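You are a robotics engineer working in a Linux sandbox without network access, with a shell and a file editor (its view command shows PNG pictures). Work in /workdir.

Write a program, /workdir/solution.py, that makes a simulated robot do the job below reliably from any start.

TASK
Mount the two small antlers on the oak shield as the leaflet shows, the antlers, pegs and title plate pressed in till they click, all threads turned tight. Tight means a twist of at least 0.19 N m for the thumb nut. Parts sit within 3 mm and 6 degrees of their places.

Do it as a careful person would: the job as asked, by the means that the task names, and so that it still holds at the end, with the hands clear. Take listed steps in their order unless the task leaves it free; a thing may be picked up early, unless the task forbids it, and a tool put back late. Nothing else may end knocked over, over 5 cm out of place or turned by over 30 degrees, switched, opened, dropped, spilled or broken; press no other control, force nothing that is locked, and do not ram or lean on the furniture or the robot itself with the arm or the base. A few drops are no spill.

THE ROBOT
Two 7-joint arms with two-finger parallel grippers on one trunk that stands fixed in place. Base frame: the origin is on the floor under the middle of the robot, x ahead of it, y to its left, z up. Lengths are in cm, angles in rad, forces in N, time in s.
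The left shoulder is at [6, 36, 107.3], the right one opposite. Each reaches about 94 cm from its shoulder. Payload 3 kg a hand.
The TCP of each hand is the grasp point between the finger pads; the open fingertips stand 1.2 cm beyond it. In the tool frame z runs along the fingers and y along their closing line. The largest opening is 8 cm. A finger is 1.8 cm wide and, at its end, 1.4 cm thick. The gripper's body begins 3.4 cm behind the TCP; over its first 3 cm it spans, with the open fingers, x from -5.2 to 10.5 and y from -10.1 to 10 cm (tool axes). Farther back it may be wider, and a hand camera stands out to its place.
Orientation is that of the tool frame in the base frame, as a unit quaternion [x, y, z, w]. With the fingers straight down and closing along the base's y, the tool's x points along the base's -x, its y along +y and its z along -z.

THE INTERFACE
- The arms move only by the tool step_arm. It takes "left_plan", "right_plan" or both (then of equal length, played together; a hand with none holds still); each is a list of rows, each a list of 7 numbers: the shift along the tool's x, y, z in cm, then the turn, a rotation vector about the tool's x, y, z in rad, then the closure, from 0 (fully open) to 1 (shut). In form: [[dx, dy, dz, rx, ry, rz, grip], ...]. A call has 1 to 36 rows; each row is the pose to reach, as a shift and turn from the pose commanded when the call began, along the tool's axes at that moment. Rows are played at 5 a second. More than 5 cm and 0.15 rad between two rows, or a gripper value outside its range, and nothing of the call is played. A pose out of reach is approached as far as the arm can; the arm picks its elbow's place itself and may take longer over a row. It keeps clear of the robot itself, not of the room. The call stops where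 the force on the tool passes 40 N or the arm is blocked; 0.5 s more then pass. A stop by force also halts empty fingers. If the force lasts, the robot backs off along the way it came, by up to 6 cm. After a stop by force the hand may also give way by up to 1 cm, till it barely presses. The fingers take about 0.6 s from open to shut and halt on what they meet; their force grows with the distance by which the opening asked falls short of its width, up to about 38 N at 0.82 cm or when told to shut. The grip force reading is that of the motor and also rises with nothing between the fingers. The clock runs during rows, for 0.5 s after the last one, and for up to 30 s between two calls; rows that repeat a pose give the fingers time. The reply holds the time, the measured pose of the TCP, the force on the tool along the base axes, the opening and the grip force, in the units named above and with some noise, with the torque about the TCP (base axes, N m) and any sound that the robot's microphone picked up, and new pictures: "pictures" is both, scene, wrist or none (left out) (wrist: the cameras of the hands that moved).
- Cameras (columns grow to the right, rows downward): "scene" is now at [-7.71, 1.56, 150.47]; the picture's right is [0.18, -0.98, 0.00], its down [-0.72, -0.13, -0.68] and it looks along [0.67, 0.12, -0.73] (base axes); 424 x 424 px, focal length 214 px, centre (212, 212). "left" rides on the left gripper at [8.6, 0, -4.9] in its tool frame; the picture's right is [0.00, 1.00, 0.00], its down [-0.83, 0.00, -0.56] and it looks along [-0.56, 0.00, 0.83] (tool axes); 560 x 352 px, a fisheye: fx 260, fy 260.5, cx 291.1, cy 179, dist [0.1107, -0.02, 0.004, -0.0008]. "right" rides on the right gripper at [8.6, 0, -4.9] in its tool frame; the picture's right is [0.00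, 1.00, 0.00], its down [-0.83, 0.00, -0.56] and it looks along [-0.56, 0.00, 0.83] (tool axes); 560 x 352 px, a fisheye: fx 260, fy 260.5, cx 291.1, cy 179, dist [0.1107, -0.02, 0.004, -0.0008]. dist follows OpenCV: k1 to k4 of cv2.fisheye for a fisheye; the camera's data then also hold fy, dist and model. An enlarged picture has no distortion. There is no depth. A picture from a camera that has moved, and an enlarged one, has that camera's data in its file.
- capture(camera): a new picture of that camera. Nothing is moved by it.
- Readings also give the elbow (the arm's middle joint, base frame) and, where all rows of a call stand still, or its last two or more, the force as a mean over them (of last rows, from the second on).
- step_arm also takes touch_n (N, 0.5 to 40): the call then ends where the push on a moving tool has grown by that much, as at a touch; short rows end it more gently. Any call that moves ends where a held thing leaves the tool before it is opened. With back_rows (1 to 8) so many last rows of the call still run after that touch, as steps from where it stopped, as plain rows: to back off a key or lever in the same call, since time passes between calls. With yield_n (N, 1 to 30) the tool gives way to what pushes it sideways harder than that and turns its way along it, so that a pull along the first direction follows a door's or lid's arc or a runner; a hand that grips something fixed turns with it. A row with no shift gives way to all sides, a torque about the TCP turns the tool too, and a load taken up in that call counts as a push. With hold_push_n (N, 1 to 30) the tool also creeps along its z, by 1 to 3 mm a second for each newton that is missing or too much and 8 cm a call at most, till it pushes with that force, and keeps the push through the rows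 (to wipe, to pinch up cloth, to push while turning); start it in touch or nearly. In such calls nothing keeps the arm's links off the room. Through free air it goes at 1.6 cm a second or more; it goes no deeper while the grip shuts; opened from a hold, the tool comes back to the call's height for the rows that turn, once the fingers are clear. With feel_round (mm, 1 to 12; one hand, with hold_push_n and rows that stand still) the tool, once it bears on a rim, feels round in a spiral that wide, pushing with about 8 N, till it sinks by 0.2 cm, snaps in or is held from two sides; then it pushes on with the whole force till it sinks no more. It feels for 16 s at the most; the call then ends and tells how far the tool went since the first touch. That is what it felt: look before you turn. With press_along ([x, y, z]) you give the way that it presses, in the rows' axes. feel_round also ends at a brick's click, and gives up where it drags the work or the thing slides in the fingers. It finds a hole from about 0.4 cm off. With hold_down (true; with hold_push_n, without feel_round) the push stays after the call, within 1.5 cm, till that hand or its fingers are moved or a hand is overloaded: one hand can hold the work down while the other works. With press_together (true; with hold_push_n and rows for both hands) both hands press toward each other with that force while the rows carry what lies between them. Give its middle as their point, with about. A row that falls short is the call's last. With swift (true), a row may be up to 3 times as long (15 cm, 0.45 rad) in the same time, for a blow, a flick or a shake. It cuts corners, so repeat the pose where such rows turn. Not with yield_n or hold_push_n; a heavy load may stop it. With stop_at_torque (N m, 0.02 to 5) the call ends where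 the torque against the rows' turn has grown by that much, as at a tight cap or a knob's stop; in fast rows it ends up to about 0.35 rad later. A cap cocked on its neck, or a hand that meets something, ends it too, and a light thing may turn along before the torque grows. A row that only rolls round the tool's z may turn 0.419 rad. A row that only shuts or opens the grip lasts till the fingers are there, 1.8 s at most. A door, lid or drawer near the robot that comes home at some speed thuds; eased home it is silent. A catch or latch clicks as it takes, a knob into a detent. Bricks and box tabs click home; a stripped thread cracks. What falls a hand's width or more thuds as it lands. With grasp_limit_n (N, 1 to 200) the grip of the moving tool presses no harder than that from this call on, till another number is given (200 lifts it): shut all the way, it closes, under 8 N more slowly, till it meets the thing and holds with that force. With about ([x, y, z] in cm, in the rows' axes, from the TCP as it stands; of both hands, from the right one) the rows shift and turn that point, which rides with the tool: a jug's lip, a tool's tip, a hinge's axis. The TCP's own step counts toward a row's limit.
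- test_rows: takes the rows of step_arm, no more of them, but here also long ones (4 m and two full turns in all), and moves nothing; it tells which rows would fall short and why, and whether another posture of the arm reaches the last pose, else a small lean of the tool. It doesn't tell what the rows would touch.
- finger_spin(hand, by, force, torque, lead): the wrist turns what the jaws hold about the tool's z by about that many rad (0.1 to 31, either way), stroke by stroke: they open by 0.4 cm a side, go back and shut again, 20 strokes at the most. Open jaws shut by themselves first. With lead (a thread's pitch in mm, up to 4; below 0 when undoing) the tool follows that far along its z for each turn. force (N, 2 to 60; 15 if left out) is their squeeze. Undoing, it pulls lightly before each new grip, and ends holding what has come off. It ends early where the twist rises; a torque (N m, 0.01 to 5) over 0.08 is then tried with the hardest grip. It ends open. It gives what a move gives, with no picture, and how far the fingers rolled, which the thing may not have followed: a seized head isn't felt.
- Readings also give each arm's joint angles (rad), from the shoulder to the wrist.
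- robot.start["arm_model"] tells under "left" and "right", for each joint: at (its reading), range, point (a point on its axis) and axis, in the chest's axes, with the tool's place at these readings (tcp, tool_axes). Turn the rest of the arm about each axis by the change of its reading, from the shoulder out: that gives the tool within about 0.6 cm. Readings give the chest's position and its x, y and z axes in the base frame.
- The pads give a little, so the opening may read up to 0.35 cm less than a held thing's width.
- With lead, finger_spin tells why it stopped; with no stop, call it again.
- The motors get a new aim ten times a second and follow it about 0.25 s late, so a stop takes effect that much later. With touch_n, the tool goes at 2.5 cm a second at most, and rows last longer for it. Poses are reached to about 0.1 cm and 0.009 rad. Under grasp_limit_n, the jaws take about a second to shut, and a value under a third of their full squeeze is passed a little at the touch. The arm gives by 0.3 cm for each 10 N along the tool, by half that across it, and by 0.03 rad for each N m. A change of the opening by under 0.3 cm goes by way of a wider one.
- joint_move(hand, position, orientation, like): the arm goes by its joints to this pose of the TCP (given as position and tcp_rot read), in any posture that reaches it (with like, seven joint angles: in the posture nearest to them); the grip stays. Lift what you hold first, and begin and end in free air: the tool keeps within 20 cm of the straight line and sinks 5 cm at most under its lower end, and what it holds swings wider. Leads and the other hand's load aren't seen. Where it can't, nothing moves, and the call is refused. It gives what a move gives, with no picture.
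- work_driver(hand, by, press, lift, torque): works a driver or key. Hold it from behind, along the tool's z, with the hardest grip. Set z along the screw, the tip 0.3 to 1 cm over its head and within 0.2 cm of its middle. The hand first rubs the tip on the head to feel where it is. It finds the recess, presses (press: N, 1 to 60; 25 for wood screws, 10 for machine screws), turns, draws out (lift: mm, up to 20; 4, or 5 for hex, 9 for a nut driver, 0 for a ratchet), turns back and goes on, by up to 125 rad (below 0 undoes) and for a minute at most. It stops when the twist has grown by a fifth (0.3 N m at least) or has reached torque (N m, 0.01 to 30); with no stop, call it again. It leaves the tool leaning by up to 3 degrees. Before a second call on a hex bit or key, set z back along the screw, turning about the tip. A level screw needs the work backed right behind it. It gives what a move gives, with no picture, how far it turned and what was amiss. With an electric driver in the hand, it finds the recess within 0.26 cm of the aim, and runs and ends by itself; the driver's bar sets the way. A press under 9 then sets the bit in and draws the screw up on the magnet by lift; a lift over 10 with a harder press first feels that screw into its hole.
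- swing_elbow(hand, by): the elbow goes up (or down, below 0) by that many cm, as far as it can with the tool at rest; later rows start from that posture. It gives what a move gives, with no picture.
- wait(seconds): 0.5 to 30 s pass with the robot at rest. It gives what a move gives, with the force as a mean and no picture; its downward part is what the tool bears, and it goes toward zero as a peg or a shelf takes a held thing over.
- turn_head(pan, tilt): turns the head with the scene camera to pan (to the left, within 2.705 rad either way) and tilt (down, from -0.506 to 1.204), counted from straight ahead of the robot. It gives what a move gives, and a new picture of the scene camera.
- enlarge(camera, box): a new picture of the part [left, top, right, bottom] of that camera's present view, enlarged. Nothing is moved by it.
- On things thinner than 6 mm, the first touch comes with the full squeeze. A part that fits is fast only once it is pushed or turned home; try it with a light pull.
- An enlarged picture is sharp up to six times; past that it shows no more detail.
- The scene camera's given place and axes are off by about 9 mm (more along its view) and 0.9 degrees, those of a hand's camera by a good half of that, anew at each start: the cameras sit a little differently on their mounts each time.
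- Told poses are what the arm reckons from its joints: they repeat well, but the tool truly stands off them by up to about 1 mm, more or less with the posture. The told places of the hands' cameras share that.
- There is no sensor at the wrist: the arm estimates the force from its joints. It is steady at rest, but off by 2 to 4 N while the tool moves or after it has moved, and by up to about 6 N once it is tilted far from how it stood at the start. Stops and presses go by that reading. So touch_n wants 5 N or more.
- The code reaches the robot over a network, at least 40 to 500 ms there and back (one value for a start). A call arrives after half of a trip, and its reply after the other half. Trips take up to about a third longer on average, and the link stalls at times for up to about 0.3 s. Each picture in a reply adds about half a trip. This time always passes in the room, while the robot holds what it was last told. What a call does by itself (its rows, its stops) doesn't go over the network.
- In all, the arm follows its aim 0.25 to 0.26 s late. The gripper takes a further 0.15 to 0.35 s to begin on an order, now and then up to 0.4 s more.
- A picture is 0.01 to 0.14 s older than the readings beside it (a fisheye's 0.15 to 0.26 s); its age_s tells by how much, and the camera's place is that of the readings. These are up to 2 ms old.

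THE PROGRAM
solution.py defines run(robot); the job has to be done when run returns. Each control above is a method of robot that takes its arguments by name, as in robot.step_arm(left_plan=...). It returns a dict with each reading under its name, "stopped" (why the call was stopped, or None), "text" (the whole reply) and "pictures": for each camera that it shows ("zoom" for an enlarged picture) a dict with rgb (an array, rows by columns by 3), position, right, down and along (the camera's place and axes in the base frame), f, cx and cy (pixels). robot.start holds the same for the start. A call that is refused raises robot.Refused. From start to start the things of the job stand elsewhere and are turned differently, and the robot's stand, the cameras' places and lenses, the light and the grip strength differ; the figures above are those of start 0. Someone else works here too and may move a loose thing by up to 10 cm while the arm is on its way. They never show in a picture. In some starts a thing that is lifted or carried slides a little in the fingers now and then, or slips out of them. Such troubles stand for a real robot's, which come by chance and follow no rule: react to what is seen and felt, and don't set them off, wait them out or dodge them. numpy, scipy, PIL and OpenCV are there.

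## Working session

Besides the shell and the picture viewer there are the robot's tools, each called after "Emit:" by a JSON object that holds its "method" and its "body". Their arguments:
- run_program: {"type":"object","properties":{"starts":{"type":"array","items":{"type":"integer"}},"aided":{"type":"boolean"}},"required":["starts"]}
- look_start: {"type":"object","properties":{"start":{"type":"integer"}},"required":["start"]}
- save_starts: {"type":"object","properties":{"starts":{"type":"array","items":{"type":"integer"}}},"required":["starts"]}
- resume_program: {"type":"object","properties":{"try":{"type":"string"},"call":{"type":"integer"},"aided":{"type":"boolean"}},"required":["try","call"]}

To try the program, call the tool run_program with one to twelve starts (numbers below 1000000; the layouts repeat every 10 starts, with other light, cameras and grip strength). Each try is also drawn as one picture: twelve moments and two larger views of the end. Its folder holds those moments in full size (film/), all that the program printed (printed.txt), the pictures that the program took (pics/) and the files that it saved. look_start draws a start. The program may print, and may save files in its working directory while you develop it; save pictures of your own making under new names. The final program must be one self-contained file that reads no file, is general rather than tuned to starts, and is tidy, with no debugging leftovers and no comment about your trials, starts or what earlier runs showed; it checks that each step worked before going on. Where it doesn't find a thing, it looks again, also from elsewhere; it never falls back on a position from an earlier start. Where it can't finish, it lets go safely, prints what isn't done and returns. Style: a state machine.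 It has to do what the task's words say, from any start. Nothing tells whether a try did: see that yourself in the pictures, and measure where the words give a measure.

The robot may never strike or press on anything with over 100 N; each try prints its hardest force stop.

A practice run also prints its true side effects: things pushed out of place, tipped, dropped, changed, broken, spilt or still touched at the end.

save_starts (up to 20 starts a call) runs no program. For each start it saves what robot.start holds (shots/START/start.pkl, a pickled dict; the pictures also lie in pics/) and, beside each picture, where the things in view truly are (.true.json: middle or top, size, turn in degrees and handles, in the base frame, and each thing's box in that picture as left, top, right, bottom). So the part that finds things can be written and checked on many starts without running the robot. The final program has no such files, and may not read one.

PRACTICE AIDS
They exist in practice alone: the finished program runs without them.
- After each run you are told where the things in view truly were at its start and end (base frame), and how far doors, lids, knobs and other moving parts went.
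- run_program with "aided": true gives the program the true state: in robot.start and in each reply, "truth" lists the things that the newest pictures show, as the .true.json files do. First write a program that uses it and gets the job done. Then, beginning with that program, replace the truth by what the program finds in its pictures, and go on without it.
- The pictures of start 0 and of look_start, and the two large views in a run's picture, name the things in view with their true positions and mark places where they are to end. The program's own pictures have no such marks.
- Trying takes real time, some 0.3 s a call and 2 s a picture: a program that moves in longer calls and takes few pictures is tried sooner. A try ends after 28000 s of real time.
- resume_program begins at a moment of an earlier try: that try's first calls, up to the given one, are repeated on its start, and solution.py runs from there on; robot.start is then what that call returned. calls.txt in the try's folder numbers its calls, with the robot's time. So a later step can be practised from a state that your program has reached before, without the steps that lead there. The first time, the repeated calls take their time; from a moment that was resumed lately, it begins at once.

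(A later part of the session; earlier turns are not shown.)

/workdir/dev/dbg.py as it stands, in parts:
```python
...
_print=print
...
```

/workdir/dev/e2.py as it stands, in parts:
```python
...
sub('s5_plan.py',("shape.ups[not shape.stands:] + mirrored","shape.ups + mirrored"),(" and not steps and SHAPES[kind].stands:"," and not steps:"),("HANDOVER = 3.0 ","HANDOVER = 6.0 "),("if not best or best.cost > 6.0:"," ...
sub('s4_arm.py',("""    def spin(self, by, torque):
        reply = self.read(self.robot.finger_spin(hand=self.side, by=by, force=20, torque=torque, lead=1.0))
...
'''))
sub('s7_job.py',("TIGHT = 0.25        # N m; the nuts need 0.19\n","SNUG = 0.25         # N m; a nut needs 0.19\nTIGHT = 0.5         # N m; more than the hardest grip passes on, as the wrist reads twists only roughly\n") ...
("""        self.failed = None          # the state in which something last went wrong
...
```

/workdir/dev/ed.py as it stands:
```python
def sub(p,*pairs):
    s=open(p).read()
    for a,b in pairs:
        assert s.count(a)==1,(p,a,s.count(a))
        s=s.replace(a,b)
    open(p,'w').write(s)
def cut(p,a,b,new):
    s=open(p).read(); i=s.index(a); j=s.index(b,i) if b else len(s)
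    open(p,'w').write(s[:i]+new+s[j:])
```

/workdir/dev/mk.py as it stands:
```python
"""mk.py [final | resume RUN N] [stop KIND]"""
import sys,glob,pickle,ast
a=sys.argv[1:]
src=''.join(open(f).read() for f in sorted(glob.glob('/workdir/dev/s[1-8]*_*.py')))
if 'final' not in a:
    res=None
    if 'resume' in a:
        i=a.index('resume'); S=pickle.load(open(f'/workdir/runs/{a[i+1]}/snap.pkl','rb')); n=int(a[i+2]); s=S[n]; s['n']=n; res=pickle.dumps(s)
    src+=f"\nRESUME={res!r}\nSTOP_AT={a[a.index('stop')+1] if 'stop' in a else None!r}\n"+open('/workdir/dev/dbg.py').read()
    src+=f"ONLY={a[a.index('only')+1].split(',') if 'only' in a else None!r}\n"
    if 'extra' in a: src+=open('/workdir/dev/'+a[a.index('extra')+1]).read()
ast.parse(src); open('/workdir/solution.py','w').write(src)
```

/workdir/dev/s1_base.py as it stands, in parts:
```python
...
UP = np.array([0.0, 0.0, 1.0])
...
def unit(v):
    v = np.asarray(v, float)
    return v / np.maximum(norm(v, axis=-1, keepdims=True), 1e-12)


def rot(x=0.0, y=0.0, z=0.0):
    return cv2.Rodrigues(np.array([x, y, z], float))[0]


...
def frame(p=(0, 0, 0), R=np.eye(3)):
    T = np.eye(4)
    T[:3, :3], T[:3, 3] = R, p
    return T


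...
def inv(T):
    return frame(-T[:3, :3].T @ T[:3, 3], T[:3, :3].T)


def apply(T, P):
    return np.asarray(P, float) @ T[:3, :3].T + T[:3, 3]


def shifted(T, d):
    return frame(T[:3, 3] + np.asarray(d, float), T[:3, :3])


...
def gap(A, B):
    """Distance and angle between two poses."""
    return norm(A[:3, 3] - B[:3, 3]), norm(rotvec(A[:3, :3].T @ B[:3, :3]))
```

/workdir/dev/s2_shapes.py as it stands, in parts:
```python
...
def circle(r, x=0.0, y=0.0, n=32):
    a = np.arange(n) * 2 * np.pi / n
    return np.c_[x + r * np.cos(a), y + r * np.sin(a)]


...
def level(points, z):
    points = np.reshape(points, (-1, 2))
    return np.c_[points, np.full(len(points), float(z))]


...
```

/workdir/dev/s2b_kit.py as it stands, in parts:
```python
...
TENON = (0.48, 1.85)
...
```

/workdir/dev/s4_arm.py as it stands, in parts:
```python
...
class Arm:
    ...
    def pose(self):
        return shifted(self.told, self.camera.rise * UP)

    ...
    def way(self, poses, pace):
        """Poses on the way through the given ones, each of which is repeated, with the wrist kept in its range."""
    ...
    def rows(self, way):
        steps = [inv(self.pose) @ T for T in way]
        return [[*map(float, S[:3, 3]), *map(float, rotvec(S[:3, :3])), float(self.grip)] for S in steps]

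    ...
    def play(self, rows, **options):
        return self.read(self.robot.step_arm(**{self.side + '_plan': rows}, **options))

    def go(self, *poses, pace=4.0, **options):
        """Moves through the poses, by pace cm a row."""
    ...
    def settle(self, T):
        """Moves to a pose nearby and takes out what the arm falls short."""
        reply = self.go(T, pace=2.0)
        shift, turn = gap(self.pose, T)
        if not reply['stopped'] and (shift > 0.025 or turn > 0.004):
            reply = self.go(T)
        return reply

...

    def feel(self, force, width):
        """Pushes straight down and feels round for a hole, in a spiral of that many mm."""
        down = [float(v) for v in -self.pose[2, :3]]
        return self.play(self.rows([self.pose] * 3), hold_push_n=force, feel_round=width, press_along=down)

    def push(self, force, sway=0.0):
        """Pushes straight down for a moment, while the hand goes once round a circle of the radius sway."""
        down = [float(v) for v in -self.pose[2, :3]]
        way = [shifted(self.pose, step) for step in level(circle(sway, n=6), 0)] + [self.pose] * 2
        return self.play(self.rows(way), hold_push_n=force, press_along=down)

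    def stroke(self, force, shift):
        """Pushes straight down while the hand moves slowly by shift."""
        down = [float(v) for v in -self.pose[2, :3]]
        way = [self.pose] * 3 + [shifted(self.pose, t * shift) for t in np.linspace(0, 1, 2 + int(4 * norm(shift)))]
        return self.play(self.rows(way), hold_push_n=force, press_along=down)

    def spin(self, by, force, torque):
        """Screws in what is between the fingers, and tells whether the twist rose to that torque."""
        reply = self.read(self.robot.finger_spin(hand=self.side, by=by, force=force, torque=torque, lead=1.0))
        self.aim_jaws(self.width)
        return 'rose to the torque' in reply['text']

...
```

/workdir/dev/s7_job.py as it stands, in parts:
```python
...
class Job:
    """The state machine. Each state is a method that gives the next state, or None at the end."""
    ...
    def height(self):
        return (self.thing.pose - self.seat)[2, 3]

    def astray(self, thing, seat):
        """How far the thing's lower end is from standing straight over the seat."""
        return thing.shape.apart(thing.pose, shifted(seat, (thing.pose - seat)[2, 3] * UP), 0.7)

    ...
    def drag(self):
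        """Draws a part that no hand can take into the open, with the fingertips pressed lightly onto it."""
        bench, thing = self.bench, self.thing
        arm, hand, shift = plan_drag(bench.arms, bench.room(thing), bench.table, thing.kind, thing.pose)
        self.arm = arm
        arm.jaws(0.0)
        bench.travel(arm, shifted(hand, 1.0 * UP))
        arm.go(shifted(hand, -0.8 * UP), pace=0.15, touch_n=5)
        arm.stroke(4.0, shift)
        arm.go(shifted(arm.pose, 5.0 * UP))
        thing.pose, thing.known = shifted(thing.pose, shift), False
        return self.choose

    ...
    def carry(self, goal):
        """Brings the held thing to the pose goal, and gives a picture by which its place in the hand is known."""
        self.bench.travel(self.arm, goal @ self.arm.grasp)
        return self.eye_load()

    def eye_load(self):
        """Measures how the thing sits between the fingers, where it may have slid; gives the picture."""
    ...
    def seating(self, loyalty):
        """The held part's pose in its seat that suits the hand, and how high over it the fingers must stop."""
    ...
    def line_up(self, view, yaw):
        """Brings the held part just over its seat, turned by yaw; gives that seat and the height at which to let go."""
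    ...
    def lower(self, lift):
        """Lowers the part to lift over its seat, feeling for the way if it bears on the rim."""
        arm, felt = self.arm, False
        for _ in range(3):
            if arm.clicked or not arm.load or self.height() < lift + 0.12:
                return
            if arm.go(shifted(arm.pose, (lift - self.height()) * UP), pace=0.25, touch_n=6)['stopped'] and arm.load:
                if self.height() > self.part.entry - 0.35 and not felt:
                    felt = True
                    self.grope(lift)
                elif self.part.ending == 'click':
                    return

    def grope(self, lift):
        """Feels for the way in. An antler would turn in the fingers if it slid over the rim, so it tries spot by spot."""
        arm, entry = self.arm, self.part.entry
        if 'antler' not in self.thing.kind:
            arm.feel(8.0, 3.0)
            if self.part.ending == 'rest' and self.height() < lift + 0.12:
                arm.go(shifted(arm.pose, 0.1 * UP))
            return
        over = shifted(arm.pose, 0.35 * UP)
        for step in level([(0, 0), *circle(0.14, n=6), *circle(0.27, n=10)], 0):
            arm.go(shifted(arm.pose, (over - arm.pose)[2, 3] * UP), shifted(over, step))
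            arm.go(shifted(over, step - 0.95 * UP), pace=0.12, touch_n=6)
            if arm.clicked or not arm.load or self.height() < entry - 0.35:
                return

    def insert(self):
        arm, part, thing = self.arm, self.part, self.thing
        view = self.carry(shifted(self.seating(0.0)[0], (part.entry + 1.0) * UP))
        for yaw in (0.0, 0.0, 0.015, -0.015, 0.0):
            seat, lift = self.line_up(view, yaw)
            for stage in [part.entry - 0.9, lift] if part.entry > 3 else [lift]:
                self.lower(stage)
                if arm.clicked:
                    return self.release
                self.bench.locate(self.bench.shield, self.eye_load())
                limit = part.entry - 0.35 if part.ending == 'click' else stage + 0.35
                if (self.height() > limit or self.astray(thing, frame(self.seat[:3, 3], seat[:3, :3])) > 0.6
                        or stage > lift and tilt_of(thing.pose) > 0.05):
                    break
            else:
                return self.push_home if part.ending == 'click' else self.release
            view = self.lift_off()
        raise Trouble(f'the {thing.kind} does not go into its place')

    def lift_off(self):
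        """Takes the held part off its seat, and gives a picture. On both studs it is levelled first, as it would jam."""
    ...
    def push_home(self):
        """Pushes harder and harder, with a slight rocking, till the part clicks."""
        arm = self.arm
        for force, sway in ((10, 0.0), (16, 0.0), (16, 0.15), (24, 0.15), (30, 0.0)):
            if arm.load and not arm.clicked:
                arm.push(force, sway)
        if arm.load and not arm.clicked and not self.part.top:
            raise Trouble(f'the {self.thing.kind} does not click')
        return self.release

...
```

Emit:
{"method": "resume_program", "body": {"try": "036_start65", "call": 89}}

```text
start 65: the program ran to its end; ended at 1105 s after 340 calls; force stops 0; side effects: none; picture: runs/038_start65/film.png
truly, at the start (base frame, cm): oak shield middle [74.5, 17.2, 77.5], turned -90.0 degrees; backing pad middle [61.1, 41.2, 75.8], turned -89.0 degrees; walnut block middle [79.3, 44.6, 75.7], turned -92.0 degrees; leather cover middle [70.1, 41.3, 75.8], turned -89.0 degrees; thick washer middle [61.5, -1.2, 76.5], turned -176.0 degrees; thick washer middle [61.9, -7.0, 76.5], turned -176.0 degrees; brass collar middle [62.4, -13.7, 76.6], turned -176.0 degrees; brass collar middle [62.9, -20.5, 76.6], turned -176.0 degrees; thumb nut middle [55.2, -23.7, 74.8], turned 144.0 degrees; thumb nut middle [74.8, -10.2, 74.8], turned 87.0 degrees; forked antler middle [91.3, 43.3, 74.9], turned -172.0 degrees; three-point antler middle [87.3, -15.3, 74.8], turned -8.0 degrees; title plate middle [64.3, -27.1, 74.8], turned 175.0 degrees; hanging peg middle [57.2, 22.2, 76.9], turned -20.0 degrees; hanging peg middle [78.1, 0.3, 76.9], turned 86.0 degrees; hanging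 peg middle [82.5, -0.9, 76.9], turned -85.0 degrees
truly, at the end (base frame, cm): oak shield middle [74.5, 17.2, 77.5], turned -90.0 degrees; backing pad middle [80.0, 17.2, 76.2], turned -90.0 degrees; walnut block middle [80.0, 17.2, 78.2], turned -90.0 degrees; leather cover middle [70.1, 41.3, 75.8], turned -89.0 degrees; thick washer middle [61.5, -1.2, 76.5], turned -176.0 degrees; thick washer middle [61.9, -7.0, 76.5], turned -176.0 degrees; brass collar middle [62.4, -13.7, 76.6], turned -176.0 degrees; brass collar middle [62.9, -20.5, 76.6], turned -176.0 degrees; thumb nut middle [55.2, -23.7, 74.8], turned 144.0 degrees; thumb nut middle [74.8, -10.2, 74.8], turned 87.0 degrees; forked antler middle [77.9, -12.6, 75.5], turned -52.0 degrees; three-point antler middle [87.3, -15.3, 74.8], turned -8.0 degrees; title plate middle [64.3, -27.1, 74.8], turned 175.0 degrees; hanging peg middle [57.2, 22.2, 76.9], turned -20.0 degrees; hanging peg middle [78.1, 0.3, 76.9], turned 86.0 degrees; hanging peg middle [82.5, -0.9, 76.9], turned -85.0 degrees
2 0 h 1.84 0.92 1.01 pivot 1.9 t 5 False ['[0.01, 0.16, -0.92]'] it sank and bears again, or is held from
2 3 h 1.86 0.38 0.38 pivot 0.0 t 7 False ['[-0.23, 0.04, -1.46]'] it sank and bears again, or is held from
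122 forked.pick insert: the forked antler is not in the hand as it was
158 forked.hand_over hand_over: the hands cannot meet to pass the forked antler
213 forked.go_on insert: as it is held, the forked antler does not go to its place
214 forked.go_on go_on: as it is held, the forked antler gets no nearer to its place
2 0 h 1.85 0.31 0.88 pivot 27.4 t 11 False ['[0.25, -0.24, -1.53]'] it sank and bears again, or is held from
320 forked.go_on insert: as it is held, the forked antler does not go to its place
428 forked.finish not mounted: forked antler, three-point antler
real 1307 pics 86
```

```bash
cd /workdir/dev; cat > /tmp/e.py <<'E'
import sys; sys.path.insert(0,'/workdir/dev')
from ed import *
cut('s4_arm.py',"    def feel(self, force, width):","    def spin(",'''    def bear(self, force, way, **options):
        """Pushes straight down while the hand goes along the way."""
        down = [float(v) for v in -self.pose[2, :3]]
        return self.play(self.rows(way), hold_push_n=force, press_along=down, **options)

''')
cut('s7_job.py',"    def grope(self, lift):","    def insert(self):",'''    def feel_in(self, lift):
        """Feels round for the way in, in a spiral."""
        arm = self.arm
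        arm.bear(8.0, [arm.pose] * 3, feel_round=3.0)
        if self.part.ending == 'rest' and self.height() < lift + 0.12:
            arm.go(shifted(arm.pose, 0.1 * UP))

    def edge_in(self):
        """Dips a corner of the tenon into the socket, draws it to the socket's corner, and rights it there.

        In a spiral the antler would turn between the fingers and give way.
        """
        def hand(along, tilt, up):
            return shifted(tip @ frame(R=rot(*(tilt * np.cross(out, UP)))) @ inv(tip) @ start, along * out + up * UP)

        arm, thing, start = self.arm, self.thing, self.arm.pose
        tip = frame(apply(thing.pose, -TENON[1] * UP))
        out = unit(thing.pose[:3, :3] @ (np.sign(thing.shape.middle) * [1, 1, 0]))
        arm.go(hand(0.0, 0.0, 0.4), hand(0.4, 0.14, 0.4))
        arm.go(hand(0.4, 0.14, -0.4), pace=0.12, touch_n=5)
        up = (arm.pose - hand(0.4, 0.14, 0.0))[2, 3]
        arm.bear(5.0, [hand(along, 0.14, up) for along in np.linspace(0.4, -0.3, 10)]
                 + [hand(-0.3 * t, 0.14 * t, up) for t in np.linspace(1, 0, 7)])

''')
sub('s7_job.py',
("""                    felt = True
                    self.grope(lift)
""","""                    felt = True
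                    if 'antler' in self.thing.kind:
                        self.edge_in()
                    else:
                        self.feel_in(lift)
"""),
("""        arm.stroke(4.0, shift)
""","""        arm.bear(4.0, [shifted(arm.pose, t * shift) for t in np.r_[0, 0, 0, np.linspace(0, 1, 2 + int(4 * norm(shift)))]])
"""),
("""                arm.push(force, sway)
""","""                arm.bear(force, [shifted(arm.pose, step) for step in level(circle(sway, n=6), 0)] + [arm.pose] * 2)
"""))
E
python3 /tmp/e.py; cat > x10.py <<'E'
TR=[(0.22,3.1),(0.22,1.57),(0.22,4.7),(0.22,0),(0.22,3.9),(0.22,2.4),(0.3,3.1),(0.3,5.5),(0.3,1.0),(0.3,4.4)]
def insert(self):
  try:
    arm,part,thing=self.arm,self.part,self.thing
    view=self.carry(shifted(self.seating(0.0)[0],(part.entry+1.0)*UP))
    for F,a in TR:
        seat,lift=self.line_up(view,0); d=F*np.array([np.cos(a),np.sin(a),0]); arm.settle(shifted(arm.pose,d)); g0=arm.grasp
        r=arm.go(shifted(arm.pose,-1.0*UP),pace=0.25,touch_n=6); h0=self.height(); t=r['time']
        if h0>1.5: self.edge_in()
        h1=self.height(); view=self.eye_load()
        _print(F,a,'h',round(h0,2),round(h1,2),round(self.height(),2),'astray',round(self.astray(thing,self.seat),2),'pivot',round(np.degrees(gap(g0,arm.grasp)[1]),1),arm.clicked)
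        if arm.clicked: break
        view=self.lift_off()
  except Trouble as e: _print(e)
  return None
Job.insert=insert
E
cd ..; python3 dev/mk.py resume 036_start65 89 only pad,blo,for,thr extra x10.py
```

```text
(no output)
```

Emit:
{"method": "resume_program", "body": {"try": "036_start65", "call": 89}}

```text
start 65: the program ran to its end; ended at 204 s after 11 calls; force stops 0; side effects: none; picture: runs/039_start65/film.png
truly, at the start (base frame, cm): oak shield middle [74.5, 17.2, 77.5], turned -90.0 degrees; backing pad middle [61.1, 41.2, 75.8], turned -89.0 degrees; walnut block middle [79.3, 44.6, 75.7], turned -92.0 degrees; leather cover middle [70.1, 41.3, 75.8], turned -89.0 degrees; thick washer middle [61.5, -1.2, 76.5], turned -176.0 degrees; thick washer middle [61.9, -7.0, 76.5], turned -176.0 degrees; brass collar middle [62.4, -13.7, 76.6], turned -176.0 degrees; brass collar middle [62.9, -20.5, 76.6], turned -176.0 degrees; thumb nut middle [55.2, -23.7, 74.8], turned 144.0 degrees; thumb nut middle [74.8, -10.2, 74.8], turned 87.0 degrees; forked antler middle [91.3, 43.3, 74.9], turned -172.0 degrees; three-point antler middle [87.3, -15.3, 74.8], turned -8.0 degrees; title plate middle [64.3, -27.1, 74.8], turned 175.0 degrees; hanging peg middle [57.2, 22.2, 76.9], turned -20.0 degrees; hanging peg middle [78.1, 0.3, 76.9], turned 86.0 degrees; hanging peg middle [82.5, -0.9, 76.9], turned -85.0 degrees
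truly, at the end (base frame, cm): oak shield middle [74.5, 17.2, 77.5], turned -90.0 degrees; backing pad middle [80.0, 17.1, 76.2], turned -90.0 degrees; walnut block middle [80.0, 17.1, 78.2], turned -90.0 degrees; leather cover middle [70.1, 41.3, 75.8], turned -89.0 degrees; thick washer middle [61.5, -1.2, 76.5], turned -176.0 degrees; thick washer middle [61.9, -7.0, 76.5], turned -176.0 degrees; brass collar middle [62.4, -13.7, 76.6], turned -176.0 degrees; brass collar middle [62.9, -20.5, 76.6], turned -176.0 degrees; thumb nut middle [55.2, -23.7, 74.8], turned 144.0 degrees; forked antler middle [97.3, 50.5, 77.0], turned 74.0 degrees; three-point antler middle [87.3, -15.3, 74.8], turned -8.0 degrees; title plate middle [64.3, -27.1, 74.8], turned 175.0 degrees; hanging peg middle [57.2, 22.2, 76.9], turned -20.0 degrees; hanging peg middle [78.1, 0.3, 76.9], turned 86.0 degrees; hanging peg middle [82.5, -0.9, 76.9], turned -85.0 degrees; ribbed rest middle [65.6, 41.2, 74.8], turned -89.0 degrees
stopped in row 8 (left hand): the held thing left the tool; the commanded pose is now the measured one
real 15 pics 3
```

```bash
cd /workdir; ls; ls dev; wc -l dev/s*.py; cat dev/x10.py
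```

```text
dev
dev_bak1
dev_bak2
dev_bak3
dev_bak4
dev_bak5
pics
runs
shots
solution.py
start0
tab.py
ba1.py
ba2.out
ba2.pkl
ba2.py
ba2s.out
ba2s.pkl
basin_f.pkl
basin_t.pkl
c1.py
c2.py
c3.py
c4.py
cal13.pkl
cal7.pkl
cal7.py
cal7b.py
cal7c.py
col.pkl
dbg.py
ds.py
e1.py
e10.py
e11.py
e12.py
e2.py
e3.py
e4.py
e5.py
e6.py
e7.py
e8.py
e9.py
ed.py
gt.pkl
gt.py
lg.py
lib0.py
lm.py
lz.py
m1.py
m2.py
m3.py
m4.py
m5.py
m6.py
m7.py
m8.py
maps.py
mk.py
mk.sh
mont.py
off.py
p1.py
p2.py
p3.py
p4.py
p5.py
pr.py
s1_base.py
s2_shapes.py
s2b_kit.py
s3_vision.py
s3b_scan.py
s4_arm.py
s5_plan.py
s6_bench.py
s7_job.py
t1.py
t10.py
t11.py
t12.py
t13.py
t14.py
t15.py
t16.py
t17.py
t18.py
t19.py
t2.py
t20.py
t21.py
t22.py
t23.py
t24.py
t25.py
t26.py
t27.py
t28.py
t29.py
t3.py
t30.py
t31.py
t32.py
t33.py
t34.py
t35.py
t36.py
t37.py
t38.py
t39.py
t4.py
t40.py
t5.py
t6.py
t7.py
t8.py
t9.py
ten.pkl
text.pkl
tr.sh
two.sh
u1.py
u2.py
u3.py
u4.py
u5.py
u6.py
u7.py
x1.py
x10.py
x2.py
x3.py
x4.py
x5.py
x6.py
x7.py
x8.py
x9.py
xlib.py
    90 dev/s1_base.py
   221 dev/s2_shapes.py
   187 dev/s2b_kit.py
   328 dev/s3_vision.py
   109 dev/s3b_scan.py
   169 dev/s4_arm.py
   465 dev/s5_plan.py
   319 dev/s6_bench.py
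   593 dev/s7_job.py
  2481 total
TR=[(0.22,3.1),(0.22,1.57),(0.22,4.7),(0.22,0),(0.22,3.9),(0.22,2.4),(0.3,3.1),(0.3,5.5),(0.3,1.0),(0.3,4.4)]
def insert(self):
  try:
    arm,part,thing=self.arm,self.part,self.thing
    view=self.carry(shifted(self.seating(0.0)[0],(part.entry+1.0)*UP))
    for F,a in TR:
        seat,lift=self.line_up(view,0); d=F*np.array([np.cos(a),np.sin(a),0]); arm.settle(shifted(arm.pose,d)); g0=arm.grasp
        r=arm.go(shifted(arm.pose,-1.0*UP),pace=0.25,touch_n=6); h0=self.height(); t=r['time']
        if h0>1.5: self.edge_in()
        h1=self.height(); view=self.eye_load()
        _print(F,a,'h',round(h0,2),round(h1,2),round(self.height(),2),'astray',round(self.astray(thing,self.seat),2),'pivot',round(np.degrees(gap(g0,arm.grasp)[1]),1),arm.clicked)
        if arm.clicked: break
        view=self.lift_off()
  except Trouble as e: _print(e)
  return None
Job.insert=insert
```

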